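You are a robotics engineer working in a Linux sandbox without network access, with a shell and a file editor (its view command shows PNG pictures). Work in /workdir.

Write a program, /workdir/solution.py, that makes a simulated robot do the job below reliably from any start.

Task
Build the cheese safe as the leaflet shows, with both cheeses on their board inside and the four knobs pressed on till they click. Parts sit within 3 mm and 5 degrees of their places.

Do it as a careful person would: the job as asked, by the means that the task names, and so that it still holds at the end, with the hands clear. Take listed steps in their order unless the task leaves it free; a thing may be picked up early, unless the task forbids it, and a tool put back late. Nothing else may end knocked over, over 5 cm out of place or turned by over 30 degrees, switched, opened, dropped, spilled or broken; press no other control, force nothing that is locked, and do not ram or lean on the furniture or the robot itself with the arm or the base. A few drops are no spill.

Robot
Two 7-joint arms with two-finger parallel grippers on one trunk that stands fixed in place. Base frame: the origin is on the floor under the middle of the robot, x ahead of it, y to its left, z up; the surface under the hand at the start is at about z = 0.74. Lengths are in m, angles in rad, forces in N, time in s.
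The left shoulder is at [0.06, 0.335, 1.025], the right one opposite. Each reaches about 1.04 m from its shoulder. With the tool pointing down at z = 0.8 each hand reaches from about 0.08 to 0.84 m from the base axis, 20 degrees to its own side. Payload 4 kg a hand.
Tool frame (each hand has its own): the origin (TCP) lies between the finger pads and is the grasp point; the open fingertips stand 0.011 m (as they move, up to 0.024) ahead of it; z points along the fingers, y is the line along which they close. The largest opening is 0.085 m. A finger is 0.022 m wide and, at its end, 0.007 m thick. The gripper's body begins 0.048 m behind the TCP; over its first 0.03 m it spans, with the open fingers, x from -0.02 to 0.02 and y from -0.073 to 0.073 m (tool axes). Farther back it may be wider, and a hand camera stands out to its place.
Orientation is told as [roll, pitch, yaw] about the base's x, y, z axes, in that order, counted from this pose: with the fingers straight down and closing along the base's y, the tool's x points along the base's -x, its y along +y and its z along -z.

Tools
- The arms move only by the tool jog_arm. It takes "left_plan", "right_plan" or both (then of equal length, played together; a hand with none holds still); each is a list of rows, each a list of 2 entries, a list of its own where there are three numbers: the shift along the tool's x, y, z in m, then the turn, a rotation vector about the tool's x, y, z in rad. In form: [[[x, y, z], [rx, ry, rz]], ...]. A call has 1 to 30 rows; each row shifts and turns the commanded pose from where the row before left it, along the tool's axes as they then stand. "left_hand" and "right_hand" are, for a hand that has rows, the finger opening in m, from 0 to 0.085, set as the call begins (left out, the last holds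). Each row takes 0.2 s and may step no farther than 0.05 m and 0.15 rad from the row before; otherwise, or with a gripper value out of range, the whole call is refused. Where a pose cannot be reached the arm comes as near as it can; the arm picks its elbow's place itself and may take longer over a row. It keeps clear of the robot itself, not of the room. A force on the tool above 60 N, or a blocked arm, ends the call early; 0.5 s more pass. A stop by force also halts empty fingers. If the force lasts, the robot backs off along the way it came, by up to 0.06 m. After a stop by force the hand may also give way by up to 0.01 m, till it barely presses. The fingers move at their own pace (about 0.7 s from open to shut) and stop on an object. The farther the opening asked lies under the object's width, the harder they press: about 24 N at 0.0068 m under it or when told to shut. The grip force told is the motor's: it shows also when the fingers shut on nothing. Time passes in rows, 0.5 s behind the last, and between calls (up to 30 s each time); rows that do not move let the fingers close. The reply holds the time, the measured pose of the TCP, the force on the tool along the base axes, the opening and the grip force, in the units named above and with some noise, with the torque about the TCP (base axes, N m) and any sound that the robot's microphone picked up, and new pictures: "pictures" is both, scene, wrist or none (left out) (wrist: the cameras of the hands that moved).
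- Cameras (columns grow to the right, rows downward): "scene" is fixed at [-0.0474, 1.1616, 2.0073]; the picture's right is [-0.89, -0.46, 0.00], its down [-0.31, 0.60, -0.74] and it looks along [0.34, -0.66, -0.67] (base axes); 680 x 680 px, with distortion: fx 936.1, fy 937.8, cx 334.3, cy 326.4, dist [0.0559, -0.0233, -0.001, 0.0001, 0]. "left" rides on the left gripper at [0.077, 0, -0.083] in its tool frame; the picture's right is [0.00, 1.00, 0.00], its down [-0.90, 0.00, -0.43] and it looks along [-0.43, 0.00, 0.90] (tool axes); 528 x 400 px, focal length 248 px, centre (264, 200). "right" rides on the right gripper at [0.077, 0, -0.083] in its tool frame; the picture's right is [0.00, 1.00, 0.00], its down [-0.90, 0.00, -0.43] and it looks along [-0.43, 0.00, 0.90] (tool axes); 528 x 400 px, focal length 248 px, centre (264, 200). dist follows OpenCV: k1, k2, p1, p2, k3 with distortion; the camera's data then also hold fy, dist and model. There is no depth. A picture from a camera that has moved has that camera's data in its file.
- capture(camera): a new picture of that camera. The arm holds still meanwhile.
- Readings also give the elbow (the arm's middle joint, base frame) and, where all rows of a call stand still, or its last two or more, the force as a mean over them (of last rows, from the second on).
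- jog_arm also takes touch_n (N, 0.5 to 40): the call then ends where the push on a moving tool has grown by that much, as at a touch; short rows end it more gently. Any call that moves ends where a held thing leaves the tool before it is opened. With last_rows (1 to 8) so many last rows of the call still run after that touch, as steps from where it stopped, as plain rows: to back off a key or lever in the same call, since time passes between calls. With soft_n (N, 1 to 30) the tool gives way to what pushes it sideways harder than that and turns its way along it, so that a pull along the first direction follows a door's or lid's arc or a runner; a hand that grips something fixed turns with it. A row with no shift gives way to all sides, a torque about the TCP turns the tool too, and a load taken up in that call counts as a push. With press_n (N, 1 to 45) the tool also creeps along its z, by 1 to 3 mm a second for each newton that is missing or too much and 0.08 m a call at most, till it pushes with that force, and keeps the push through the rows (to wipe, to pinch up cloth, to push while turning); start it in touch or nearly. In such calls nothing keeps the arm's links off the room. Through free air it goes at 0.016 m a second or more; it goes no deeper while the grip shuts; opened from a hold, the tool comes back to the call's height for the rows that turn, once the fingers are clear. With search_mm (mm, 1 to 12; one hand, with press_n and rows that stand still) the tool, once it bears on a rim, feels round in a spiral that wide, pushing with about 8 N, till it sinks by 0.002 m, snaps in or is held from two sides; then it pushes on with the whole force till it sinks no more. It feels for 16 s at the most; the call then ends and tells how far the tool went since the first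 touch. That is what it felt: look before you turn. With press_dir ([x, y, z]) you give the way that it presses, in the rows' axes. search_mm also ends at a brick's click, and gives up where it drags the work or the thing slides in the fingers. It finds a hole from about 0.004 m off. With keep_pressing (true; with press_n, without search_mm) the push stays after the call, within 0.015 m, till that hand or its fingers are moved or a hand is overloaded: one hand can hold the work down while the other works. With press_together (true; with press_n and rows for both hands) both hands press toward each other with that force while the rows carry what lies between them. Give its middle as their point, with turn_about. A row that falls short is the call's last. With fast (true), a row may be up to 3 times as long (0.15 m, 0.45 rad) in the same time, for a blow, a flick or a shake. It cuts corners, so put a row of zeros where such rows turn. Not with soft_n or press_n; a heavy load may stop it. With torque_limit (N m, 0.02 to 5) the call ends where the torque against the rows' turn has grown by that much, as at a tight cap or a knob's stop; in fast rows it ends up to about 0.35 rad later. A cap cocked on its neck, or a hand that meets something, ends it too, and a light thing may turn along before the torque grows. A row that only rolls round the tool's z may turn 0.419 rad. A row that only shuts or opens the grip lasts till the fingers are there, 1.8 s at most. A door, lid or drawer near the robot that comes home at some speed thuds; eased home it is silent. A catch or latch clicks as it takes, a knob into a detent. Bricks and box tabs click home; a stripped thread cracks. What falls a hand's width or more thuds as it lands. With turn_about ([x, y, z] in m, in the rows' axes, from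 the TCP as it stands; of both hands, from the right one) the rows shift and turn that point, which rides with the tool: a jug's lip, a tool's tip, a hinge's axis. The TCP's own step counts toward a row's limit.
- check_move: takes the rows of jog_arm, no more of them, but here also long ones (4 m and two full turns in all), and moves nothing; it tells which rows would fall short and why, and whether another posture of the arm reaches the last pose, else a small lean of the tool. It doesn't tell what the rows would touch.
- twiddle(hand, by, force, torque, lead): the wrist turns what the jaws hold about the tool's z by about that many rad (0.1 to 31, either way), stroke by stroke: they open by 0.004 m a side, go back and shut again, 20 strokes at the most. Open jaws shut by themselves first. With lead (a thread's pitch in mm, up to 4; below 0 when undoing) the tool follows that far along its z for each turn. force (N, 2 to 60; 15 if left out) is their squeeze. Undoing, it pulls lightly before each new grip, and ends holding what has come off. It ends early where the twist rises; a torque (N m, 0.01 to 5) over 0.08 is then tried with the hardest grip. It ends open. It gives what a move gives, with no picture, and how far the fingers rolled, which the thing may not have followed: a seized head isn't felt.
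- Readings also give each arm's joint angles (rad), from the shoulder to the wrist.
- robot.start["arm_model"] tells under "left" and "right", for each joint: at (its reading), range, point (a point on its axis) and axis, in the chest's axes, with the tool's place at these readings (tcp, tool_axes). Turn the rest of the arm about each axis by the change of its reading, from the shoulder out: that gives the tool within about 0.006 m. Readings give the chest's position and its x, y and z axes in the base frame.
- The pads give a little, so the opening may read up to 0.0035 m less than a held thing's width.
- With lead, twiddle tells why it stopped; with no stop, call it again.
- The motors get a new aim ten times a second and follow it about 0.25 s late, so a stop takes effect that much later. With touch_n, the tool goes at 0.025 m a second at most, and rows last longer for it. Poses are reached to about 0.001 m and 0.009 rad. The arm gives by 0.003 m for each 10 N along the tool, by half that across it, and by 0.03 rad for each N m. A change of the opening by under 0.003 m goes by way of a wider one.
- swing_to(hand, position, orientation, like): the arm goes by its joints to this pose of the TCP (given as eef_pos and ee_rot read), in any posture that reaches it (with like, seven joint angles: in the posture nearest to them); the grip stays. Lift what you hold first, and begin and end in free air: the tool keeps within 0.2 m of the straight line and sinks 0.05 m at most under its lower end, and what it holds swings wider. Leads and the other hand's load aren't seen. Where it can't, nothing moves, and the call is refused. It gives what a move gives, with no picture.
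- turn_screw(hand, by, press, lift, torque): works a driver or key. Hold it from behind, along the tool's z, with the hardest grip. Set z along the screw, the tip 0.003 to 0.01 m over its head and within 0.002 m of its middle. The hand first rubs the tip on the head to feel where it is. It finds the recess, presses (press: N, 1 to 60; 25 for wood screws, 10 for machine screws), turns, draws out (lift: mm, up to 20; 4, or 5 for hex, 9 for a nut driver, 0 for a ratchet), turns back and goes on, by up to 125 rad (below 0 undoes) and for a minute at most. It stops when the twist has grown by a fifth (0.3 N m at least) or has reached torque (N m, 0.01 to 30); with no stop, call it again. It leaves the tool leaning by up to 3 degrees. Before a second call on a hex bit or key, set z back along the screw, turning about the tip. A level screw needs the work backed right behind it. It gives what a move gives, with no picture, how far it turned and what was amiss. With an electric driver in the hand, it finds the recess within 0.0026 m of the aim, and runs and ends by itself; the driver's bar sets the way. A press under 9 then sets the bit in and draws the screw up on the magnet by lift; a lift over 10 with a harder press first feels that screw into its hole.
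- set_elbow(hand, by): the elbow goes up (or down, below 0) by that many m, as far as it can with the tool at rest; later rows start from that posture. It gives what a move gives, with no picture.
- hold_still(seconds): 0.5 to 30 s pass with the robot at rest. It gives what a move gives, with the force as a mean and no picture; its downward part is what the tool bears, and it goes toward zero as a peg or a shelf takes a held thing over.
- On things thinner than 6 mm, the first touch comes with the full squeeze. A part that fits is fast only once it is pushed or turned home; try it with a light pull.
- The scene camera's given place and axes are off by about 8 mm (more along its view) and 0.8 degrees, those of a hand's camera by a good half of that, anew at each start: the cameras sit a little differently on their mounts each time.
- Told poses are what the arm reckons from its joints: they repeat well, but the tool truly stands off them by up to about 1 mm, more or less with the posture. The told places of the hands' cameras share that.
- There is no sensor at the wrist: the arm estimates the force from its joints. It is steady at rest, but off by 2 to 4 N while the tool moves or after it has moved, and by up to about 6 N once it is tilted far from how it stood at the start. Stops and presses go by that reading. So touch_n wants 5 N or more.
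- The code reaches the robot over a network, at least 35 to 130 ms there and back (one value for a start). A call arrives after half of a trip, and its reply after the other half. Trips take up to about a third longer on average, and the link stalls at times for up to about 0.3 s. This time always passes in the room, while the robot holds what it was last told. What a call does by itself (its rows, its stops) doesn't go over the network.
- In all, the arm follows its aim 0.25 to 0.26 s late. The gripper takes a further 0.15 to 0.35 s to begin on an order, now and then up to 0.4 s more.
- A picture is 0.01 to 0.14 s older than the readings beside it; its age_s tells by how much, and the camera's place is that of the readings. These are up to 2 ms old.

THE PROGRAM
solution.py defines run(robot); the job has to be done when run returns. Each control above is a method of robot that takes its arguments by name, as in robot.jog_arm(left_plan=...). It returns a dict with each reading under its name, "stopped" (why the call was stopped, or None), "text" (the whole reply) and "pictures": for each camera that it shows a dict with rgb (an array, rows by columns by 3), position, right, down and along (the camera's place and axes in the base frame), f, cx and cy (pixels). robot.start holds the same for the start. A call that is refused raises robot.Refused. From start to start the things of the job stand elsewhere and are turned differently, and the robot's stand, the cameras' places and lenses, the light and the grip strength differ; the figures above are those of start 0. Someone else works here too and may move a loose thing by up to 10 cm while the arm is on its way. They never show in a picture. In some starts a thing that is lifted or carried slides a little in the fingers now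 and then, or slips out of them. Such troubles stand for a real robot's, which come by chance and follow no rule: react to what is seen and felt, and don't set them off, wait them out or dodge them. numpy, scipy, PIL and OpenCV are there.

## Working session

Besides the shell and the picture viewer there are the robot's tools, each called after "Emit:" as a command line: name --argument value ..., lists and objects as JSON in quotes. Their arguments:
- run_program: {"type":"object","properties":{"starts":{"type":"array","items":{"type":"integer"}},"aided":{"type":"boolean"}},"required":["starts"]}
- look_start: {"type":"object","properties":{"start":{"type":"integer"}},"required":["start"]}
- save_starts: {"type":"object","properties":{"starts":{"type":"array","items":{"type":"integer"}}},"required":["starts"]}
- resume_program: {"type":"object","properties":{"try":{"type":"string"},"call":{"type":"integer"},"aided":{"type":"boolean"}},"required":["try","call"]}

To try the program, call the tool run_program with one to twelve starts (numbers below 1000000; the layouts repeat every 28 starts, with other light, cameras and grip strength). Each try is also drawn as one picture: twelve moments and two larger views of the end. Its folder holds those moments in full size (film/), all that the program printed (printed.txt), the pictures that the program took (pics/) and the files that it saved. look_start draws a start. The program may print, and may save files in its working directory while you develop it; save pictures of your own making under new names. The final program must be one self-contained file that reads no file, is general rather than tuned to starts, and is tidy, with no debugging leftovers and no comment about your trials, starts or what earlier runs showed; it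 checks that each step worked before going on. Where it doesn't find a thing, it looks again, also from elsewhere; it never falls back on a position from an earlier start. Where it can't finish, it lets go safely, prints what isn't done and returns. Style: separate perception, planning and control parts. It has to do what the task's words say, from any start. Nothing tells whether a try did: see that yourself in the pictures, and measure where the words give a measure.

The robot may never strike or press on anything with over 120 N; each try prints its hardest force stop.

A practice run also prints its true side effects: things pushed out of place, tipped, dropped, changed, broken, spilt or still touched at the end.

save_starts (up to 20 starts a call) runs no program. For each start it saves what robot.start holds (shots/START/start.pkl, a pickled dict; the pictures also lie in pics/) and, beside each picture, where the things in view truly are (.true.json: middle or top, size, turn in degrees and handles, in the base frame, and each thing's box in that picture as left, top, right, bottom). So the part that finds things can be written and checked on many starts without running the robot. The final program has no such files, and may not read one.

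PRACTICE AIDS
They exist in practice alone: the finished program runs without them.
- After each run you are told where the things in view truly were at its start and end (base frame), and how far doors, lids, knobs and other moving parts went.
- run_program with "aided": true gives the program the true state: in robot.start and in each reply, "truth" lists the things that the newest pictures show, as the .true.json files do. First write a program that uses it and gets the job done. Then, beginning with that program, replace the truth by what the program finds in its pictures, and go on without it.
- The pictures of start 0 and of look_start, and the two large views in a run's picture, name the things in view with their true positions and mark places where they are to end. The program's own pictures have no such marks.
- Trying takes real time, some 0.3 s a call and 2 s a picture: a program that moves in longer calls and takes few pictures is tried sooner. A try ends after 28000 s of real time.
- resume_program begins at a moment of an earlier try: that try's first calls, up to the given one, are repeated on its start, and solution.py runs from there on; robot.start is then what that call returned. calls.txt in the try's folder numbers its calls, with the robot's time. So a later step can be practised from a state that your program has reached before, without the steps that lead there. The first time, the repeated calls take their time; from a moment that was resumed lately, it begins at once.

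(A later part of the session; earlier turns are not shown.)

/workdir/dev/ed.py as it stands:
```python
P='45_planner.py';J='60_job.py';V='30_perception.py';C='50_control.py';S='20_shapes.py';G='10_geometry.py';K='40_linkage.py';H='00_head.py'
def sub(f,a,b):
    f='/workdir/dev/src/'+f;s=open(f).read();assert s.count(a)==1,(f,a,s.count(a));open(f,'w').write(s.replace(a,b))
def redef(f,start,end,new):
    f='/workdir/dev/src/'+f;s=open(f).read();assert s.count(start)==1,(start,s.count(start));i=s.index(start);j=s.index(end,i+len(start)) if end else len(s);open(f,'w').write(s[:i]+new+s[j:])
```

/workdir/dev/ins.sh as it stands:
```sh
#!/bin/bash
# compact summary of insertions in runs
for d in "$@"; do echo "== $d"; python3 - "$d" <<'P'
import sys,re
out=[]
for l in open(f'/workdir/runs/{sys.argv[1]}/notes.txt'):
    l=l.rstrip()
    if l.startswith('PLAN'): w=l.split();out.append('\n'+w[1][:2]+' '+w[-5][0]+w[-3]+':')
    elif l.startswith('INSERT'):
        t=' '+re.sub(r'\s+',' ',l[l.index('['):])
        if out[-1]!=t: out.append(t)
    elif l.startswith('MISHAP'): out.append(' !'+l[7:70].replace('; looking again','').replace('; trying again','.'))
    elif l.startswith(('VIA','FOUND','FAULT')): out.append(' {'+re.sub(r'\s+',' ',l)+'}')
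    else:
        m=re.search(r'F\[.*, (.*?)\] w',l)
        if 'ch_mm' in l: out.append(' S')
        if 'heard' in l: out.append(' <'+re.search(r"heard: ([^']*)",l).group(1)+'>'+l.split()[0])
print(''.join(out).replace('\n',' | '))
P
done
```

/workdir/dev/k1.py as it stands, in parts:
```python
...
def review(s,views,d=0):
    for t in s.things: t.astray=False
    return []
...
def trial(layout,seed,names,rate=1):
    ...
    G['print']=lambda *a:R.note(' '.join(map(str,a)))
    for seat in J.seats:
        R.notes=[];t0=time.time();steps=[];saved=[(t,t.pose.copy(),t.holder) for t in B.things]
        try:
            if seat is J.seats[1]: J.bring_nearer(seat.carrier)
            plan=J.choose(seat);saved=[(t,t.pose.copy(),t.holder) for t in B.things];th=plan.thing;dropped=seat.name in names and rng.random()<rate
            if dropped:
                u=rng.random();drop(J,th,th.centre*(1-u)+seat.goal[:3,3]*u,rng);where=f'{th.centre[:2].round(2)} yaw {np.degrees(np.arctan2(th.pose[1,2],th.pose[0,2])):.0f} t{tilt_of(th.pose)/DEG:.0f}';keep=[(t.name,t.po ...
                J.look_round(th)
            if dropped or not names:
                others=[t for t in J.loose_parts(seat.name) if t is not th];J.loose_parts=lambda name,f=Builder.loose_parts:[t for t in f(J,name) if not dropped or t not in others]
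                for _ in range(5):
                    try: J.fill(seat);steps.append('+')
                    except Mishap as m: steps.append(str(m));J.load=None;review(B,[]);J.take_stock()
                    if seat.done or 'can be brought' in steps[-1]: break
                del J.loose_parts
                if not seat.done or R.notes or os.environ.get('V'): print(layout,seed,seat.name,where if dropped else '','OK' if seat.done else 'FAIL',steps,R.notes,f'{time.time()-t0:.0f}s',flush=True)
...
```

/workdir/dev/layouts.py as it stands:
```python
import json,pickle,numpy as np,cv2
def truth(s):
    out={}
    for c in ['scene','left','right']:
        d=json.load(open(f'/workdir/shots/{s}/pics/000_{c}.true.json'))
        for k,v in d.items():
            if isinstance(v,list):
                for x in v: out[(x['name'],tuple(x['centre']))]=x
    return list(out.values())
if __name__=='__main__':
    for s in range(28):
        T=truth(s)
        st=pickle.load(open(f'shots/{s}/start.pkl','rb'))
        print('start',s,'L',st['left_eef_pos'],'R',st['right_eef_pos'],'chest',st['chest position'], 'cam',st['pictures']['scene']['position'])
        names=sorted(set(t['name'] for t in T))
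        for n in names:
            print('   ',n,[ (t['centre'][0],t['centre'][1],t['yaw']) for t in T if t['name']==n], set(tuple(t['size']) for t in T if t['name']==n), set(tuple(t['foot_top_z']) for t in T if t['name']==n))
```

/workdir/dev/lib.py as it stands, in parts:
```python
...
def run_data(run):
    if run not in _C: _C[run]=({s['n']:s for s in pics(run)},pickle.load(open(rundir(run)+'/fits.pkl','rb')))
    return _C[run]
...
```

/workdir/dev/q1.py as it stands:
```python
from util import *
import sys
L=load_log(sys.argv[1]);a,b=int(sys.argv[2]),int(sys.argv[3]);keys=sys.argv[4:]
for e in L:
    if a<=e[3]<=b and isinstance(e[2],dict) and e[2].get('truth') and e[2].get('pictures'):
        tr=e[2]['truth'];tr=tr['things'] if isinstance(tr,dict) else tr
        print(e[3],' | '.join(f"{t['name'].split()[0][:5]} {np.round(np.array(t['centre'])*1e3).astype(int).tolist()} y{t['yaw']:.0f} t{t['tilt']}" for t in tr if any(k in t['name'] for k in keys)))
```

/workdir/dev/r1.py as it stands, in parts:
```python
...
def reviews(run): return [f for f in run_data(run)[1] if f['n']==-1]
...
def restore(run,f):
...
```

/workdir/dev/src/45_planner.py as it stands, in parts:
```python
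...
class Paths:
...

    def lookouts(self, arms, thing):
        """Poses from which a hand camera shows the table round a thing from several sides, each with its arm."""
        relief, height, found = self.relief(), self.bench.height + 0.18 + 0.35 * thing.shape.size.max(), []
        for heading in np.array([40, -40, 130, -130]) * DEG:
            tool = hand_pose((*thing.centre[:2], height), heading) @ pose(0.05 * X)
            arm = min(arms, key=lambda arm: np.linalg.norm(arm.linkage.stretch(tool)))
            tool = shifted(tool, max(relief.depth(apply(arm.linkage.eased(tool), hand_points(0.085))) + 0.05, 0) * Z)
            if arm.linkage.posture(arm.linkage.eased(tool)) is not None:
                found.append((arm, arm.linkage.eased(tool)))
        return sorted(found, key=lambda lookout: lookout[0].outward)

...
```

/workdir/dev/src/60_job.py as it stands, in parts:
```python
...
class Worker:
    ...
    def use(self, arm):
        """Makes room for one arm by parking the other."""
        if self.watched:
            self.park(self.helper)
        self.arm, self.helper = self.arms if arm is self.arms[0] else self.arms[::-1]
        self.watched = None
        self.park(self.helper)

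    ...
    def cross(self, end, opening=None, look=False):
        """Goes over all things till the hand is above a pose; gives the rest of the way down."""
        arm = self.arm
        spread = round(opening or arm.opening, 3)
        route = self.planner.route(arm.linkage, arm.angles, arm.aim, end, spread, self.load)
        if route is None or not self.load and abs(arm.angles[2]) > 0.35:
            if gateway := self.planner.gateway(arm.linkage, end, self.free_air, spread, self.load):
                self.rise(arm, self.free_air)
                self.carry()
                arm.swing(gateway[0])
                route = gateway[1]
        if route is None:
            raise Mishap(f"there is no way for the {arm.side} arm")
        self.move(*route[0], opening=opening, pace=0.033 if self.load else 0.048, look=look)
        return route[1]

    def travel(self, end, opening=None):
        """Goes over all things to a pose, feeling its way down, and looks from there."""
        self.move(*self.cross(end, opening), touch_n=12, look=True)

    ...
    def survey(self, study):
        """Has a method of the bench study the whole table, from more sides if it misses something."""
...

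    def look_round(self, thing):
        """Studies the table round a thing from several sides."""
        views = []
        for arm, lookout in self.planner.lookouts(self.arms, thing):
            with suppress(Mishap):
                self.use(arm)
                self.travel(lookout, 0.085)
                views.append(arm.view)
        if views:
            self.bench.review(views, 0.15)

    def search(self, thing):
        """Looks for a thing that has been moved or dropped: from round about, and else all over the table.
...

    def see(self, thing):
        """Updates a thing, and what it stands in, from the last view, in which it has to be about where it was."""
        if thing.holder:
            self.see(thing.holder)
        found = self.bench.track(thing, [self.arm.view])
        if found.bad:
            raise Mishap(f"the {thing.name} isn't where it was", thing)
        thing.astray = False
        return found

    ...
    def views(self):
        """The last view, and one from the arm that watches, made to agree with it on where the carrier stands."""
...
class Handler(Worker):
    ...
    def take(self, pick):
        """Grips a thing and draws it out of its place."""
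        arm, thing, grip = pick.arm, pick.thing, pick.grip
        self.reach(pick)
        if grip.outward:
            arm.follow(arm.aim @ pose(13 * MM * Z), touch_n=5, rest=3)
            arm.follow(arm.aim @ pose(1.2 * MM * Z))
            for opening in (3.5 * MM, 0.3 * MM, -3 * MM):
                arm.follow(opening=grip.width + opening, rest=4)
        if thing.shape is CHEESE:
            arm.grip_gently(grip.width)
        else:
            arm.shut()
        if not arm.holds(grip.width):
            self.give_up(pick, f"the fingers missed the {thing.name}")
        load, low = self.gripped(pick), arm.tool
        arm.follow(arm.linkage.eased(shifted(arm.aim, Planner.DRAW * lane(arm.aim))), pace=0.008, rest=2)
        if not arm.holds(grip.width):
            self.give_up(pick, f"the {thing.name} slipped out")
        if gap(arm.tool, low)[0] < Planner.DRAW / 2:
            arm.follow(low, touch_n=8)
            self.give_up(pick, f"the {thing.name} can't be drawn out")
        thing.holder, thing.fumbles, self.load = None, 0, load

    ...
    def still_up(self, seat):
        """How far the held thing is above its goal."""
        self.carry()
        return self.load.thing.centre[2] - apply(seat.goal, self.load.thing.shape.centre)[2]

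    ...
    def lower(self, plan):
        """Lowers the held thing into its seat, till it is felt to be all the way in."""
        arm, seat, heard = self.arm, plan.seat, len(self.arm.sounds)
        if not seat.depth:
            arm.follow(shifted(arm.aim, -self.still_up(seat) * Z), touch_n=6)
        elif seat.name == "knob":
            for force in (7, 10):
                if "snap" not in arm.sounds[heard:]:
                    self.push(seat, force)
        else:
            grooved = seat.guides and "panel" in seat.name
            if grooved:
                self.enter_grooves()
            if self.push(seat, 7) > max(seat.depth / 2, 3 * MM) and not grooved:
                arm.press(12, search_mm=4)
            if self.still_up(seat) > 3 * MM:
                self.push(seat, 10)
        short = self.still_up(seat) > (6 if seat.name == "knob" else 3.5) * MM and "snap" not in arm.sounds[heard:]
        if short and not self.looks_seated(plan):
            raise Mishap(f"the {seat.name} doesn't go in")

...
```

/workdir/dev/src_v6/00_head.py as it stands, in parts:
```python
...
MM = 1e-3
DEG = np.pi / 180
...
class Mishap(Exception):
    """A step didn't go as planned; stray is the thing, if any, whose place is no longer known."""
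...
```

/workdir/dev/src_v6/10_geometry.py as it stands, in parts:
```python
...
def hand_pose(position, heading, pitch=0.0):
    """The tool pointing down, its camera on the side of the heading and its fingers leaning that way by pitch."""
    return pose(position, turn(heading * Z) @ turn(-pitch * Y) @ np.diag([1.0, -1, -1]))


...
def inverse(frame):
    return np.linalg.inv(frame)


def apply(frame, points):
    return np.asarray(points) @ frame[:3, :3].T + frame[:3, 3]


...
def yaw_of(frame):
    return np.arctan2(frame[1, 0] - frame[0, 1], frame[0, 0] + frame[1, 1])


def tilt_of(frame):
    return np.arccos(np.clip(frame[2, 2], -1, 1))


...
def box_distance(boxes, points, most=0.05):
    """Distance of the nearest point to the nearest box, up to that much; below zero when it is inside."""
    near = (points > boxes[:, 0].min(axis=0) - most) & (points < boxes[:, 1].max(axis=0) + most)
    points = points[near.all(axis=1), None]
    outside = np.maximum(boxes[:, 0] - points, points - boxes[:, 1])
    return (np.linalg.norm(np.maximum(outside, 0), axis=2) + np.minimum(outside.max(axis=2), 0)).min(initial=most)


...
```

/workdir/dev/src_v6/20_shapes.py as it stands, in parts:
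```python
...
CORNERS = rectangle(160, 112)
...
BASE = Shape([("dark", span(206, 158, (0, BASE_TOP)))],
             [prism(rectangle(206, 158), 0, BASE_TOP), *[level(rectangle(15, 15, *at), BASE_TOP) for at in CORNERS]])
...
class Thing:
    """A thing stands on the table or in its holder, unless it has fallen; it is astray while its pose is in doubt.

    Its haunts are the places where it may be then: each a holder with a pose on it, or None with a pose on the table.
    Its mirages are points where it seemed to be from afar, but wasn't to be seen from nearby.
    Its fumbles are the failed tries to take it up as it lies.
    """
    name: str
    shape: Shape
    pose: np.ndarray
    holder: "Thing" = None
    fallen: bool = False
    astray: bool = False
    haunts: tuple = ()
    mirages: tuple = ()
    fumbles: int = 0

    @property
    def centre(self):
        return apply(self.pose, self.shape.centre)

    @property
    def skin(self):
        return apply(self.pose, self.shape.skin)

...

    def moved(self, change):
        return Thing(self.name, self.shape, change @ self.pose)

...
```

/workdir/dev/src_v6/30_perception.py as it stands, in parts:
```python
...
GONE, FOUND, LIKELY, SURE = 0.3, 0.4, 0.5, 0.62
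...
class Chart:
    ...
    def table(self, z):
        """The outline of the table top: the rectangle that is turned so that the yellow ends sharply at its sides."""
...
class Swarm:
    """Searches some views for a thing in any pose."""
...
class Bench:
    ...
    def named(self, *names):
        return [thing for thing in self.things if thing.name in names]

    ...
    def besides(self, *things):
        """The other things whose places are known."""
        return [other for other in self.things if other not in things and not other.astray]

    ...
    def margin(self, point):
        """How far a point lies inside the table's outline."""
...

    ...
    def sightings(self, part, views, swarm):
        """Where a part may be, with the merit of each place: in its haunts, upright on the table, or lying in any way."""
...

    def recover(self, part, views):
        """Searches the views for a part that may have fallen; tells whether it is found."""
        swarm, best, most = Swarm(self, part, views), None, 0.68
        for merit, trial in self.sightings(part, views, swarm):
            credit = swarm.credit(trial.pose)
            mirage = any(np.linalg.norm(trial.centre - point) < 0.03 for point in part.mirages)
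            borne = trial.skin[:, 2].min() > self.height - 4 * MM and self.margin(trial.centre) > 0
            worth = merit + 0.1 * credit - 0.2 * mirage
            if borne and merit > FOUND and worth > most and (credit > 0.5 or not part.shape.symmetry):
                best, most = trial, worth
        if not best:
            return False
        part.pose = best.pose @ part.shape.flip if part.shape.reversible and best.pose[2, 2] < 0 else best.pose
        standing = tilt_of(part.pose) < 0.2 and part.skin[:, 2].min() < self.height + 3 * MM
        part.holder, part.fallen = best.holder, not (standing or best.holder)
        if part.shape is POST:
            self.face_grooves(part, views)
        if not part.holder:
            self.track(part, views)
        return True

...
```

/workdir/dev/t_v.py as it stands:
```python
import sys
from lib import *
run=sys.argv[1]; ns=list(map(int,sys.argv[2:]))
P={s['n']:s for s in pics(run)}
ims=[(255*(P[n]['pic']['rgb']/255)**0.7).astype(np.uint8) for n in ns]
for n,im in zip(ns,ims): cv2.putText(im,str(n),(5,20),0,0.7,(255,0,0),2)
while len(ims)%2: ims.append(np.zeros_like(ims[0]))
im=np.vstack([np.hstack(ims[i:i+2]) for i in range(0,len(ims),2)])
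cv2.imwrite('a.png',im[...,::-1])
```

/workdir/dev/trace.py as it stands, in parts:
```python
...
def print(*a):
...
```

```bash
cd /workdir/dev; sed -n '/^285 /,/^288 /p;/^370 /,/^377 /p' ../runs/032_start179/notes.txt | cut -c1-135 | uniq;  sed -n '/^289 /,/^292 /p' ../runs/032_start176/notes.txt | cut -c1-135 | uniq; cat > t_k.py <<'E'
import sys
from lib import *
np.set_printoptions(precision=1,suppress=True)
run=sys.argv[1]; P,F=run_data(run)
for n in map(int,sys.argv[2:]):
    for f in F:
        if f['n']==n:
            name,p=f['things'][0]; q=f['change']@p
            if name=='knob': print(n,'knob foot',q[:3,3]*1e3,'tilt',round(tilt_of(q)/DEG,1))
            if name=='base': print(n,'base',q[:3,3]*1e3,round(yaw_of(q)/DEG,2),'corners',[apply(q,np.r_[c,0]*MM)[:2]*1e3 for c in CORNERS])
E
python t_k.py 032_start179 285 287 373 374 | uniq; python t_v.py 032_start179 287 291 295 373
```

```text
285 jog r t914 r20 p[0.3938, -0.0988, 0.9476] F[1.4, -0.6, -2.2] w0.0229 g44.9 q3 -0.74 wrist  
     fit base+15 v1 0.69/169 d[0.4 1.8 0.8] r[-0.  0. -4.]
     fit base+15 v1 0.69/169 d[0.4 1.9 0.8] r[ 0.  1. -3.]
     fit post+0 v1 0.61/17 d[-0.2 -0.1  0. ] r[ 1. -2. -0.]
     fit knob+0 v1 0.80/55 d[-0.1 -0.2  0.1] r[ 2. -2. -0.]
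     HOLD d[-0.  -0.2  0.1] r[ 2. -4. -0.]
286 jog r t916 r3 p[0.3936, -0.0969, 0.9232] F[-0.6, 0.0, -1.5] w0.0229 g45.4 q3 -0.72 uch_n=8 wrist  
     fit base+15 v1 0.67/142 d[-0.3  0.4  0.9] r[2. 0. 0.]
     fit post+0 v1 0.71/12 d[ 0.4 -0.2  0.1] r[ 2.  4. -0.]
     fit knob+0 v1 0.80/54 d[-0.1 -0.2  0.1] r[-5. -1.  0.]
     HOLD d[-0.1 -0.5  0.3] r[-3. -5.  0.]
287 jog r t918 r3 p[0.3931, -0.0968, 0.9115] F[0.6, -0.8, -0.6] w0.0229 g45.5 q3 -0.72 uch_n=8 wrist  
     fit base+15 v1 0.61/101 d[ 0.2 -0.5  0.4] r[-0. -0.  1.]
     fit base+15 v1 0.62/101 d[ 0.2 -0.5  0.4] r[-0. -1.  1.]
     fit post+0 v1 0.00/2 d[-0.  0.  0.] r[ 0. -0. -0.]
     fit knob+0 v1 0.73/55 d[0.4 0.3 0. ] r[ 1.  1. -0.]
     HOLD d[ 0.3 -0.1  0.3] r[-2. -4.  0.]
288 jog r t919 r2 p[0.3949, -0.0965, 0.9107] F[-0.5, -0.7, 0.0] w0.0229 g44.9 q3 -0.71   
370 jog r t1203 r6 p[0.5505, 0.1001, 0.7671] F[1.0, -0.9, -0.1] w0.0223 g44.7 q3 -0.53 _hand=0  
371 jog r t1204 r6 p[0.5512, 0.0998, 0.7919] F[1.7, 0.9, -1.8] w0.0223 g44.9 q3 -0.53   
372 jog r t1210 r21 p[0.3937, -0.1017, 0.947] F[0.9, -0.5, -0.5] w0.0223 g44.3 q3 -0.37 wrist  
     fit base+15 v1 0.75/160 d[0.4 1.  0.6] r[-2.  1.  2.]
     fit base+15 v1 0.74/161 d[0.5 1.  0.6] r[-2.  1.  3.]
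     fit post+0 v1 0.82/17 d[ 0.3 -0.5 -0. ] r[ 5.  2. -0.]
     fit knob+0 v1 0.75/44 d[ 0.3  0.2 -0.6] r[-3.  7.  0.]
     HOLD d[ 0.1  0.2 -1. ] r[-3.  8.  0.]
373 jog r t1212 r3 p[0.3942, -0.1006, 0.9222] F[0.4, -0.4, 0.7] w0.0223 g44.3 q3 -0.36 uch_n=8 wrist  
     fit base+15 v1 0.70/142 d[-0.   0.2  0.6] r[-1.  2. -1.]
     fit base+15 v1 0.71/140 d[-0.1  0.2  0.6] r[ 0.  1. -3.]
     fit post+0 v1 0.85/9 d[ 0.1 -0.5 -0. ] r[ 4.  1. -0.]
     fit knob+0 v1 0.77/45 d[-0.  -0.2  0.2] r[-12.  -3.  -0.]
     HOLD d[ 0.1 -0.  -0.8] r[-15.   5.  -0.]
374 jog r t1214 r3 p[0.3942, -0.1005, 0.9104] F[1.6, -1.8, 0.8] w0.0223 g45.0 q3 -0.36 uch_n=8 wrist  
     fit base+15 v1 0.68/111 d[-0.4  0.2  0.3] r[ 3.  1. -3.]
     fit base+15 v1 0.68/112 d[-0.4  0.2  0.4] r[ 2.  1. -4.]
     fit post+0 v1 0.00/0 d[-0.  0.  0.] r[ 0. -0.  0.]
     fit knob+0 v1 0.73/47 d[-0.2 -0.   0. ] r[ 0. -3.  0.]
     HOLD d[-0.1 -0.  -0.8] r[-15.   2.  -0.]
375 jog r t1216 r3 p[0.395, -0.1012, 0.8962] F[1.4, -1.4, 1.1] w0.0223 g44.5 q3 -0.35 uch_n=7 stopped in row 2 (right hand): TOUCH ['he
INSERT knob off [ 0.8 -0.9  1.1]
376 jog r t1218 r5 p[0.395, -0.1012, 0.8963] F[1.7, -0.7, -0.3] w0.0448 g0.0 q3 -0.35 _hand=0.045  
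377 jog r t1219 r4 p[0.395, -0.1013, 0.9523] F[-0.2, -0.4, -1.1] w0.0448 g0.1 q3 -0.37 wrist  
289 jog l t876 r2 p[0.7249, -0.2306, 0.947] F[1.4, -1.6, -1.7] w0.022 g36.1 q3 -0.32 wrist  
     fit base+13 v1 0.00/5 d[0. 0. 0.] r[-0.  0. -0.]
     fit post+0 v1 0.00/0 d[0. 0. 0.] r[-0.  0. -0.]
     fit knob+0 v1 0.95/17 d[-0.9 -0.6 -0.6] r[-2.  0.  0.]
     HOLD d[-1.3 -0.6 -0.9] r[-2.  4.  0.]
290 jog l t878 r3 p[0.7257, -0.2319, 0.9214] F[0.9, -1.4, -0.9] w0.022 g35.7 q3 -0.31 uch_n=8 wrist  
     fit base+13 v1 0.00/5 d[0. 0. 0.] r[0. 0. 0.]
     fit post+0 v1 0.00/0 d[0. 0. 0.] r[0. 0. 0.]
     fit knob+0 v1 0.95/17 d[ 0.1 -0.   0.2] r[-0.  0.  0.]
     HOLD d[-1.2 -0.6 -0.7] r[-2.  4.  0.]
291 jog l t880 r3 p[0.7251, -0.2322, 0.9103] F[1.9, -2.4, -2.2] w0.022 g36.1 q3 -0.31 uch_n=8 wrist  
     fit base+13 v1 0.00/5 d[0. 0. 0.] r[-0. -0.  0.]
     fit post+0 v1 0.00/0 d[0. 0. 0.] r[-0. -0.  0.]
     fit knob+0 v1 0.81/18 d[-0.2 -0.2  0.2] r[-1.  0.  0.]
     HOLD d[-1.4 -0.9 -0.5] r[-4.  4.  0.]
292 jog l t881 r2 p[0.7239, -0.2316, 0.9117] F[2.8, -2.3, -3.1] w0.022 g36.0 q3 -0.31   
285 base [475.1 -43.9 740.6] -0.82 corners [array([394.3, -98.8]), array([ 554.3, -101.1]), array([555.9,  10.9]), array([395.9,  13.2])]
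285 base [475.1 -43.8 740.6] -0.82 corners [array([394.3, -98.7]), array([ 554.3, -101. ]), array([555.9,  11. ]), array([395.9,  13.3])]
285 knob foot [ 393.7 -101.3  919.9] tilt 0.2
287 base [475.  -44.1 740.2] -0.75 corners [array([394.3, -99. ]), array([ 554.3, -101.1]), array([555.7,  10.9]), array([395.7,  13. ])]
287 base [475.  -44.1 740.2] -0.74 corners [array([394.3, -99. ]), array([ 554.3, -101.1]), array([555.7,  10.9]), array([395.7,  13. ])]
287 knob foot [392.8 -98.9 883.6] tilt 0.2
373 base [474.9 -44.8 740.4] -0.62 corners [array([ 394.3, -100. ]), array([ 554.3, -101.7]), array([555.5,  10.3]), array([395.5,  12. ])]
373 base [474.8 -44.8 740.3] -0.75 corners [array([394.1, -99.8]), array([ 554.1, -101.9]), array([555.6,  10.1]), array([395.6,  12.2])]
373 knob foot [ 394.1 -100.6  895.2] tilt 0.5
374 base [474.5 -44.6 740.1] -0.81 corners [array([393.7, -99.5]), array([ 553.7, -101.7]), array([555.3,  10.3]), array([395.3,  12.5])]
374 base [474.5 -44.6 740.1] -0.82 corners [array([393.7, -99.5]), array([ 553.7, -101.8]), array([555.3,  10.2]), array([395.3,  12.5])]
374 knob foot [ 393.9 -100.2  883.4] tilt 0.2
```

View /workdir/dev/a.png

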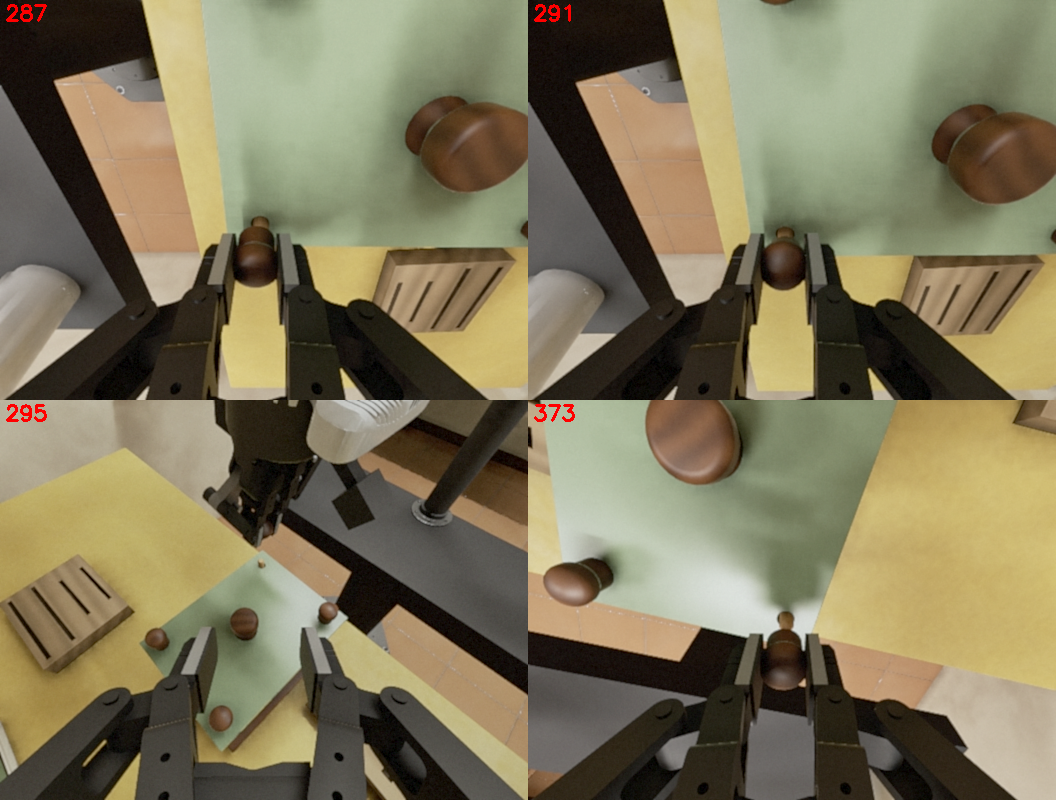

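```bash
cd /workdir/dev; cat r1.py; cat r2.py; ./ins.sh 029_start160 | sed 's/.*| ro /ro /' | cut -c1-900; python q1.py 029_start160 330 420 knob 2>&1 | tail -5 | cut -c1-400
```

```text
# offline: replay the reviews of a run
from lib import *
from p1 import NAMES,A
import sys
def reviews(run): return [f for f in run_data(run)[1] if f['n']==-1]
_O={}
def outline_of(run):
    if run not in _O: _O[run]=Chart(views_of(pics(run)[:8])[0],*Bench.AREA).table(0.74)
    return _O[run]
def restore(run,f):
    P=run_data(run)[0];B=Bench();B.outline=outline_of(run);B.height=f['height']
    B.things=[Thing(b[0],SHAPES[b[0]],b[1].copy(),None,b[3],b[4]) for b in f['bench']]
    for t,b in zip(B.things,f['bench']):
        t.holder=None if b[2] is None else B.things[b[2]]
        if len(b)>5: t.haunts=[(None if h is None else B.things[h],p) for h,p in b[5]]
    views=[]
    for n,m,bal in zip(f['ns'],f['mounts'],f['balance']):
        s=P[n];c=Camera();c.mount,c.balance=m,bal;views.append(View(s['pic'],c,tool_of(s['out'],s['side']),s['out'][s['side']+'_width']))
    T=[]
    for n in f['ns']:
        tr=P[n]['out'].get('truth') or [];T+=tr['things'] if isinstance(tr,dict) else tr
    return B,views,T
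def err(t,T,B=None):
    m=[x for x in T if NAMES.get(x['name'])==t.name and not (B and any(np.linalg.norm(o.centre-x['centre'])<0.012 for o in B.things if o.name==t.name and not o.astray))]
    if not m: return '?'
    x=min(m,key=lambda x:np.linalg.norm(t.centre-x['centre']));return f"{np.linalg.norm(t.centre-x['centre'])*1e3:.0f}mm t{tilt_of(t.pose)/DEG:.0f}/{x['tilt']}"
def arms_of(run): st=load_log(run)[0][2];return [A(st,'left'),A(st,'right')]
def cases(args):
    for arg in args:
        run,*ns=arg.split(':');run='026_start'+run if '_' not in run else run
        for f in reviews(run):
            if ns and str(f['ns'][0]) not in ns or len(f['ns'])>8: continue
            B,views,T=restore(run,f)
            for part in [t for t in B.things if t.astray and t.name in PARTS]: yield f"{run[1:3]}_{run[9:]}:{f['ns'][0]} v{len(views)} {part.name}",B,views,T,part
if __name__=='__main__':
    for label,B,views,T,part in cases(sys.argv[1:]):
        t0=time.time();W=Swarm(B,part,views);S=[(m,W.credit(t.pose),t) for m,t in B.sightings(part,views,W) if t.skin[:,2].min()>B.height-0.004 and B.margin(t.centre)>0];S=sorted(S,key=lambda x:-x[0]-0.1*x[1])
        o=[S[0]]
        for x in S[1:]:
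            if len(o)<3 and all(np.linalg.norm(x[2].centre-y[2].centre)>0.008 for y in o): o.append(x)
        print(label,' '.join(f'[{m:.2f} {c:.1f} {err(t,T,B)}]' for m,c,t in o),f'{time.time()-t0:.0f}s',flush=True)
# crops round a point in the views of a review:  r2.py run:firstview:x,y,z ...
from r1 import *
ims=[];lab=[]
for arg in sys.argv[1:]:
    run,n,at=arg.split(':');run='026_start'+run if '_' not in run else run;at=np.array(eval(at))
    f=[f for f in reviews(run) if f['ns'][0]==int(n)][-1];B,views,T=restore(run,f)
    vs=sorted([v for v in views if v.shows(at[None])[0]],key=lambda v:np.linalg.norm(v.eye-at))[:3]
    for v in vs+[None]*(3-len(vs)):
        if v is None: ims.append(np.zeros((10,10,3),np.uint8));lab.append('');continue
        c=np.clip(v.project(at).astype(int),100,v.size-100);ims.append(v.rgb[c[1]-100:c[1]+100,c[0]-100:c[0]+100].astype(np.uint8));lab.append(run[-3:])
show(ims,cols=6,scale=1.3,labels=lab)
== 029_start160
ro r0: [0.3 0.2 0.9] | kn r25: <snap>256 [ 0.5 0.5 -0.7] | kn l5: <snap>273 [ 1. -0.8 1.8] | kn l25: {FAULT drop at 9/27} !the knob fell out of the fingers {FOUND knob False [ 0.714 -0.087 0.753] tilt 0 fallen False holder None} {FOUND knob False [ 0.714 -0.087 0.753] tilt 0 fallen False holder None} {FOUND knob False [ 0.714 -0.087 0.753] tilt 0 fallen False holder None} !not found: knob !not in place: knob, knob
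330 woode [841, 304, 753] y-89 t0 | woode [687, -237, 882] y-131 t0 | woode [708, -195, 751] y79 t90 | woode [612, -96, 882] y112 t0
332 woode [841, 304, 753] y-89 t0 | woode [687, -237, 882] y-131 t0 | woode [708, -195, 751] y79 t90 | woode [612, -96, 882] y112 t0
334 woode [841, 304, 753] y-89 t0 | woode [687, -237, 882] y-131 t0 | woode [708, -195, 751] y79 t90 | woode [612, -96, 882] y112 t0
```

```bash
cd /workdir/dev; export OMP_NUM_THREADS=1; python r1.py 029_start160; python - <<'E'
from r1 import *
print([(f['ns']) for f in reviews('029_start160')])
E
python r2.py $(python - <<'E'
from r1 import *
print(' '.join(f"029_start160:{f['ns'][0]}:.708,-.195,.751" for f in reviews('029_start160')[:2]))
E
)
```

```text
29_160:139 v4 short panel [0.80 5.6 1mm t90/90] [0.53 3.0 16mm t85/90] [0.53 2.9 10mm t75/90] 5s
29_160:289 v4 knob [0.44 1.0 3mm t78/90] [0.24 0.7 11mm t92/90] [0.19 -0.1 20mm t93/90] 6s
29_160:301 v8 knob [0.61 0.1 1mm t89/90] [0.21 -2.5 201mm t0/90] [0.06 -2.8 340mm t0/90] 9s
[[139, 141, 143, 147], [289, 291, 293, 297], [301, 303, 305, 307, 310, 312, 314, 316], [301, 303, 305, 307, 310, 312, 314, 316, 319, 321, 323, 325, 328, 330, 332, 334]]
```

View /workdir/dev/a.png

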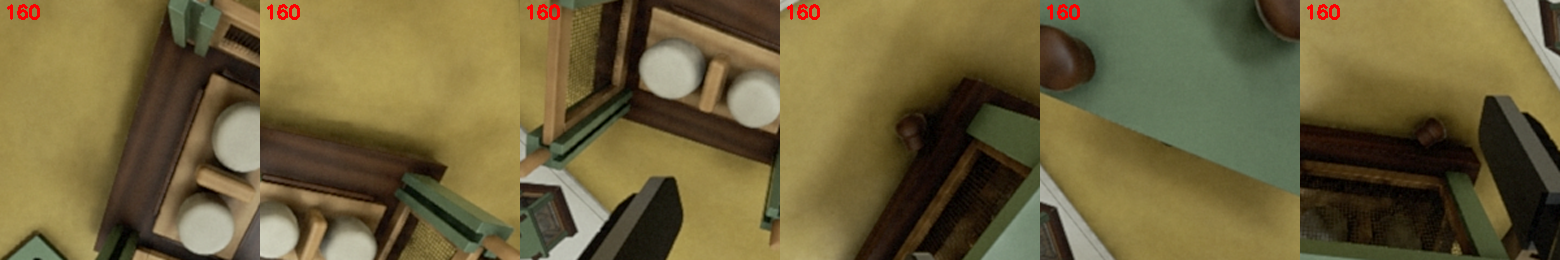

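```bash
cd /workdir/dev; export OMP_NUM_THREADS=1; ./ins.sh 029_start155 | sed 's/.*| ro [lr][-0-9]*: \[/ro /' | sed 's/fallen True holder None//g; s/FOUND knob/F/g' | cut -c1-2600; timeout 500 python r1.py 029_start155 | grep knob | head -14
```

```text
== 029_start155
ro  0.5 -0.7 1.2] | kn l5: <snap>318 [ 1.1 -0.7 2.1] | kn l15: <snap>331 [-0.4 -0.6 2.4] | kn l0: {FAULT drop at 24/28} <thud, thud, thud, thud>341 !the knob fell out of the fingers <thud, thud, thud>342 {F False [ 0.46 -0.075 0.752] tilt 0 fallen False holder None} {F True [ 0.588 -0.086 0.776] tilt 88 } {F True [ 0.588 -0.087 0.777] tilt 88 } | kn l20: <snap>401 [-0.9 -0.2 0.9] !no knob can be brought to its place {F False [ 0.588 -0.087 0.777] tilt 88 } {F True [ 0.562 -0.083 0.775] tilt 85 } !no knob can be brought to its place {F True [ 0.563 -0.085 0.776] tilt 85 } !no knob can be brought to its place {F True [ 0.565 -0.086 0.775] tilt 85 } !no knob can be brought to its place {F True [ 0.539 -0.136 0.894] tilt 80 } {F True [ 0.555 -0.188 0.794] tilt 89 } {F False [ 0.555 -0.188 0.794] tilt 89 } {F False [ 0.555 -0.188 0.794] tilt 89 } {F True [ 0.497 -0.063 0.753] tilt 177 } {F True [ 0.497 -0.064 0.753] tilt 177 } !no knob can be brought to its place {F True [ 0.497 -0.065 0.753] tilt 177 } !no knob can be brought to its place {F False [ 0.497 -0.065 0.753] tilt 177 } {F True [ 0.517 -0.082 0.775] tilt 88 } !no knob can be brought to its place {F True [ 0.517 -0.084 0.776] tilt 88 } !no knob can be brought to its place {F True [ 0.589 -0.085 0.782] tilt 79 } {F True [ 0.461 -0.076 0.881] tilt 0 fallen False holder base} {F False [ 0.461 -0.076 0.881] tilt 0 fallen False holder base} {F False [ 0.461 -0.075 0.88 ] tilt 0 fallen False holder base} {F True [ 0.544 -0.202 0.753] tilt 159 } {F True [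 0.538 -0.133 0.893] tilt 82 } | kn l-40: {VIA None [0.59 0.02 0.739] tilt 0.0} !the fingers missed the knob {F True [ 0.538 -0.133 0.894] tilt 87 } !giving up on a knob !not in place: knob
29_155:345 v4 knob [0.48 -0.1 1820mm t7/82] [0.45 0.1 1844mm t91/82] [0.45 0.1 1796mm t94/82] 9s
29_155:359 v8 knob [0.57 -0.1 1913mm t88/82] [0.51 0.1 1843mm t16/82] [0.50 -0.0 1825mm t12/82] 17s
29_155:376 v4 knob [0.81 -0.0 1781mm t81/82] [0.66 -0.0 1875mm t88/82] [0.47 0.1 1853mm t89/82] 9s
29_155:407 v4 knob [0.42 -0.0 1825mm t5/82] [0.41 0.1 1868mm t86/82] [0.42 -0.1 1836mm t5/82] 10s
29_155:421 v8 knob [0.74 -0.0 1894mm t85/82] [0.74 -0.2 1873mm t88/82] [0.67 -0.1 1820mm t79/82] 23s
29_155:438 v4 knob [0.89 -0.1 1814mm t1/82] [0.78 -0.0 1852mm t85/82] [0.61 0.2 1904mm t4/82] 11s
29_155:450 v4 knob [0.65 -0.0 1853mm t85/82] [0.54 0.0 1834mm t12/82] [0.45 0.1 1844mm t89/82] 11s
29_155:462 v4 knob [0.46 0.0 1837mm t12/82] [0.44 0.1 1830mm t8/82] [0.42 0.1 1797mm t88/82] 10s
29_155:474 v4 knob [0.66 0.1 1904mm t85/82] [0.46 -0.1 1835mm t92/82] [0.45 -0.1 1901mm t87/82] 10s
29_155:486 v4 knob [0.64 0.0 1931mm t83/82] [0.44 -0.1 1890mm t90/82] [0.44 -0.1 1876mm t38/82] 10s
29_155:500 v8 knob [0.73 -0.1 1881mm t4/82] [0.62 -0.2 1832mm t77/82] [0.45 -0.2 1837mm t83/82] 18s
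29_155:535 v4 knob [0.54 -0.2 1837mm t69/82] [0.51 -0.1 1865mm t178/82] [0.48 0.1 1806mm t86/82] 9s
29_155:564 v4 knob [0.70 0.1 1903mm t90/82] [0.70 -0.1 1894mm t88/82] [0.58 -0.1 1854mm t88/82] 9s
29_155:577 v4 knob [0.53 -0.0 1826mm t16/82] [0.53 -0.1 1833mm t85/82] [0.48 0.0 1816mm t163/82] 11s
```

```bash
cd /workdir/dev; export OMP_NUM_THREADS=1; cat > e1.py <<'E'
from ed import *
sub(S,'''    def moved(self, change):
''','''    def distance(self, point):
        """How far a point is from the thing, up to 5 cm; below zero when it is inside."""
        x, y, z = apply(inverse(self.pose), point)
        solids = zip(np.split(self.shape.boxes, [self.shape.squares]), [(x, y, z), (np.hypot(x, y), 0, z)])
        return min(box_distance(boxes, np.array([local])) for boxes, local in solids if len(boxes))

    def moved(self, change):
''')
sub(S,'''    Its mirages are points where it seemed to be from afar, but wasn't to be seen from nearby.
''','''    Its mirages are points where it seemed to be from afar, but wasn't to be seen from nearby.
    Its glimpses are the points that suited it best in earlier searches, each with the first view of that search.
''')
sub(S,'''    mirages: tuple = ()
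''','''    mirages: tuple = ()
    glimpses: tuple = ()
''')
redef(V,'''    def recover(self, part, views):''','''        part.pose = best.pose @''','''    def has_room(self, trial, others):
        """Whether a part can be at a pose: over the table, and if it is a loose round one, outside the other things."""
        if trial.skin[:, 2].min() < self.height - 4 * MM or self.margin(trial.centre) < 0:
            return False
        least = trial.shape.size.min() / 2 - 3 * MM
        return bool(trial.holder or trial.shape.symmetry) or all(other.distance(trial.centre) > least for other in others)

    def recover(self, part, views):
        """Searches the views for a part that may have fallen; tells whether it is found.

        A faint sighting will do where other views have shown the same.
        """
        def near(points, distance):
            return any(np.linalg.norm(trial.centre - point) < distance for point in points)

        swarm, best, most = Swarm(self, part, views), None, 0.45
        glimpses = [point for point, view in part.glimpses if view not in views]
        for merit, trial in self.sightings(part, views, swarm):
            credit = swarm.credit(trial.pose)
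            worth = merit + 0.1 * credit + 0.15 * near(glimpses, 7 * MM) - 0.2 * near(part.mirages, 0.03)
            telling = merit > FOUND and (credit > 0.5 or not part.shape.symmetry)
            if telling and worth > most and self.has_room(trial, self.besides(part)):
                best, most = trial, worth
        part.glimpses += ((best.centre, views[0]),) if best else ()
        if most < 0.68:
            return False
''')
E
python e1.py; sed -i 's/if t.skin\[:,2\].min()>B.height-0.004 and B.margin(t.centre)>0\]/if B.has_room(t,B.besides(part))]/; s/{err(t,T,B)}\]/{err(t,T,B)} {(t.centre*1e3).round() if os.environ.get("AT") else ""}]/' r1.py; sed -i 's/^import sys$/import sys,os/; s/        o=\[S\[0\]\]/        o=S[:1]/' r1.py;  sed -i "s/os.environ.get(\"AT\") else \"\"/os.environ.get(\"AT\") else \"\"/" r1.py; AT=1 timeout 550 python r1.py 029_start155 029_start160 | grep knob | head -20 | cut -c1-200
```

```text
29_155:345 v4 knob [0.43 0.0 1830mm t96/82 [543. -60. 782.]] [0.38 0.1 1810mm t91/82 [520. -60. 780.]] [0.36 0.1 1842mm t85/82 [559. -61. 777.]] 9s
29_155:359 v8 knob [0.46 -0.1 1839mm t85/82 [ 481. -204.  792.]] [0.37 0.1 1830mm t88/82 [ 477. -202.  779.]] [0.32 0.1 1846mm t89/82 [ 490. -202.  793.]] 17s
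29_155:376 v4 knob [0.41 0.1 1846mm t163/82 [563. -63. 778.]] [0.38 0.1 1830mm t170/82 [545. -63. 777.]] [0.35 -0.0 1805mm t90/82 [515. -59. 780.]] 9s
29_155:407 v4 knob [0.42 -0.0 1825mm t5/82 [539. -59. 778.]] [0.39 0.2 1815mm t7/82 [524. -63. 782.]] [0.38 0.1 1838mm t85/82 [555. -62. 778.]] 9s
29_155:421 v8 knob [0.41 -0.3 1786mm t88/82 [490. -63. 779.]] [0.24 -0.1 1899mm t75/82 [ 560. -203.  782.]] [0.23 -0.0 1794mm t97/82 [500. -66. 778.]] 16s
29_155:438 v4 knob [0.89 -0.1 1814mm t1/82 [460. -76. 884.]] [0.50 0.1 1819mm t4/82 [531. -62. 777.]] [0.45 0.1 1823mm t36/82 [533. -61. 786.]] 9s
29_155:450 v4 knob [0.44 0.0 1822mm t82/82 [523. -54. 809.]] [0.42 0.1 1811mm t128/82 [516. -57. 794.]] [0.41 0.1 1841mm t81/82 [556. -61. 781.]] 9s
29_155:462 v4 knob [0.40 0.1 1822mm t158/82 [534. -63. 779.]] [0.40 0.1 1822mm t91/82 [528. -59. 792.]] [0.37 0.1 1793mm t90/82 [498. -61. 782.]] 9s
29_155:474 v4 knob [0.43 0.0 1900mm t86/82 [ 563. -203.  778.]] [0.36 -0.2 1866mm t93/82 [ 503. -202.  816.]] [0.34 -0.0 1863mm t176/82 [ 495. -204.  821.]] 9s
29_155:486 v4 knob [0.44 -0.1 1876mm t38/82 [ 505. -204.  831.]] [0.33 0.2 1860mm t79/82 [ 513. -206.  778.]] [0.32 0.1 1835mm t5/82 [ 479. -204.  785.]] 9s
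29_155:500 v8 knob [0.45 -0.2 1837mm t83/82 [ 478. -203.  791.]] [0.38 -0.2 1853mm t92/82 [ 489. -202.  809.]] [0.34 -0.0 1846mm t84/82 [ 490. -202.  791.]] 16s
29_155:535 v4 knob [0.40 0.1 1805mm t88/82 [514. -61. 779.]] [0.40 0.1 1801mm t64/82 [507. -56. 790.]] [0.38 0.1 1797mm t89/82 [504. -60. 780.]] 9s
29_155:564 v4 knob [0.40 0.2 1817mm t76/82 [529. -61. 778.]] [0.37 0.2 1794mm t79/82 [502. -61. 777.]] [0.28 -0.0 1841mm t85/82 [556. -64. 779.]] 8s
29_155:577 v4 knob [0.48 0.0 1816mm t163/82 [523. -55. 790.]] [0.42 0.1 1841mm t160/82 [558. -61. 778.]] [0.43 -0.0 1805mm t4/82 [516. -58. 777.]] 9s
29_155:589 v8 knob [0.35 -0.1 1878mm t83/82 [ 531. -207.  785.]] [0.33 -0.2 1885mm t83/82 [ 540. -206.  784.]] [0.32 -0.2 1805mm t87/82 [513. -65. 778.]] 16s
29_155:606 v4 knob [0.44 0.1 1819mm t8/82 [531. -61. 780.]] [0.42 0.2 1849mm t84/82 [566. -64. 777.]] [0.40 0.1 1788mm t87/82 [493. -61. 780.]] 10s
29_155:637 v4 knob [0.42 0.2 1801mm t80/82 [509. -62. 779.]] [0.41 0.2 1843mm t81/82 [560. -64. 777.]] [0.39 0.1 1822mm t75/82 [533. -62. 781.]] 10s
29_155:649 v4 knob [0.43 0.1 1824mm t3/82 [536. -62. 778.]] [0.42 0.0 1847mm t8/82 [564. -62. 778.]] [0.42 0.0 1814mm t96/82 [518. -56. 797.]] 9s
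29_155:661 v4 knob [0.56 -0.1 1815mm t1/82 [461. -77. 884.]] [0.53 -0.4 1770mm t79/82 [ 441. -124.  781.]] [0.43 0.2 1807mm t73/82 [517. -61. 778.]] 9s
29_155:675 v8 knob [0.45 -0.2 1854mm t73/82 [ 488. -202.  815.]] [0.44 -0.0 1845mm t176/82 [ 486. -205.  794.]] [0.37 -0.0 1847mm t77/82 [ 492. -206.  787.]] 17s
```

```bash
cd /workdir/dev; export OMP_NUM_THREADS=1; cat > e1.py <<'E'
from ed import *
redef(V,'''    def has_room(self, trial, others):''','''    def recover(''','''    def has_room(self, trial, others):
        """Whether a part can be at a pose: over the table, not where another is, and if round and loose, outside all."""
        if trial.skin[:, 2].min() < self.height - 4 * MM or self.margin(trial.centre) < 0:
            return False
        if trial.holder or trial.shape.symmetry:
            return all(np.linalg.norm(other.centre - trial.centre) > 5 * MM for other in others if other.shape is trial.shape)
        return all(other.distance(trial.centre) > trial.shape.size.min() / 2 - 3 * MM for other in others)

''')
sub(V,"0.15 * near(glimpses","0.18 * near(glimpses")
redef(P,'''    def lookouts(self, arms, thing):''','''        for heading in np.array([40''','''    def nooks(self):
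        """The points beside and in the big things at which a small one is hidden from afar."""
        base, = self.bench.named("base")
        sides = np.array([X, -X, Y, -Y]) * (BASE.size / 2 + 20 * MM)
        return [*apply(base.pose, sides), *[thing.centre for thing in self.bench.named("panel rack", "post rack", "base")]]

    def lookouts(self, arms, thing, spot):
        """Poses from which a hand camera shows a thing at a spot from several sides, each with its arm."""
        relief, height, found = self.relief(), self.bench.height + 0.18 + 0.35 * thing.shape.size.max(), []
''')
sub(P,"tool = hand_pose((*thing.centre[:2], height), heading)","tool = hand_pose((*spot[:2], height), heading)")
redef(J,'''    def look_round(self, thing):''','''    def see(self, thing):''','''    def look_round(self, thing, spot):
        """Studies the table round a spot from several sides."""
        views = []
        for arm, lookout in self.planner.lookouts(self.arms, thing, spot):
            with suppress(Mishap):
                self.use(arm)
                self.travel(lookout, 0.085)
                views.append(arm.view)
        if views:
            self.bench.review(views, 0.15)

    def comb(self, thing):
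        """Searches the whole table for a thing: from above, where it was glimpsed, and in the nooks."""
        with suppress(Mishap):
            self.survey(self.bench.review)
        for spot in [point for point, _ in thing.glimpses[-1:]] + self.planner.nooks():
            if thing.astray:
                self.look_round(thing, spot)
        if thing.astray:
            raise Mishap(f"the {thing.name} is nowhere to be found")

    def search(self, thing):
        """Looks for a thing that has been moved or dropped: from round about, and else all over the table.

        What is found from afar is looked at again from nearby.
        """
        spots = []
        while len(spots) < 4 and all(np.linalg.norm((thing.centre - spot)[:2]) > 0.05 for spot in spots):
            spots.append(thing.centre)
            thing.astray, thing.mirages = True, ()
            self.look_round(thing, thing.centre)
            if thing.astray:
                thing.mirages = spots[1:]
                self.comb(thing)

''')
sub(J,"thing.holder, thing.fumbles, self.load = None, 0, load","thing.holder, thing.fumbles, thing.glimpses, self.load = None, 0, (), load")
sub(J,'''            for force in (7, 10):
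                if "snap" not in arm.sounds[heard:]:
''','''            for force in (7, 10, 14):
                if "snap" not in arm.sounds[heard:] and (force < 14 or self.still_up(seat) < 6 * MM):
''')
sub(J,"pace=0.033 if self.load else 0.048","pace=0.026 if self.load else 0.048")
E
python e1.py; sed -i 's/J.look_round(th)/J.look_round(th,th.centre)/' k1.py; grep -n "0.019" src/45_planner.py; python - <<'E'
from r1 import *
# glimpses on 160: near views, then the survey
fs=reviews('029_start160')[1:3]; g=()
for f in fs:
    B,views,T=restore('029_start160',f); part=[t for t in B.things if t.astray][0]; part.glimpses=g
    print(B.recover(part,views), part.centre, [p for p,_ in part.glimpses]); g=part.glimpses
E
```

```text
265:            count = int(max(gap(start, end)[0] / (0.019 if load else 0.04), (abs(spin) + gap(start, unspun)[1]) / 0.13)) + 1
False [ 0.71440189 -0.08651076  0.75313593] [array([ 0.70734614, -0.19772603,  0.74923193])]
True [ 0.70704102 -0.19579208  0.75094831] [array([ 0.70734614, -0.19772603,  0.74923193]), array([ 0.70706628, -0.19567728,  0.75101705])]
```

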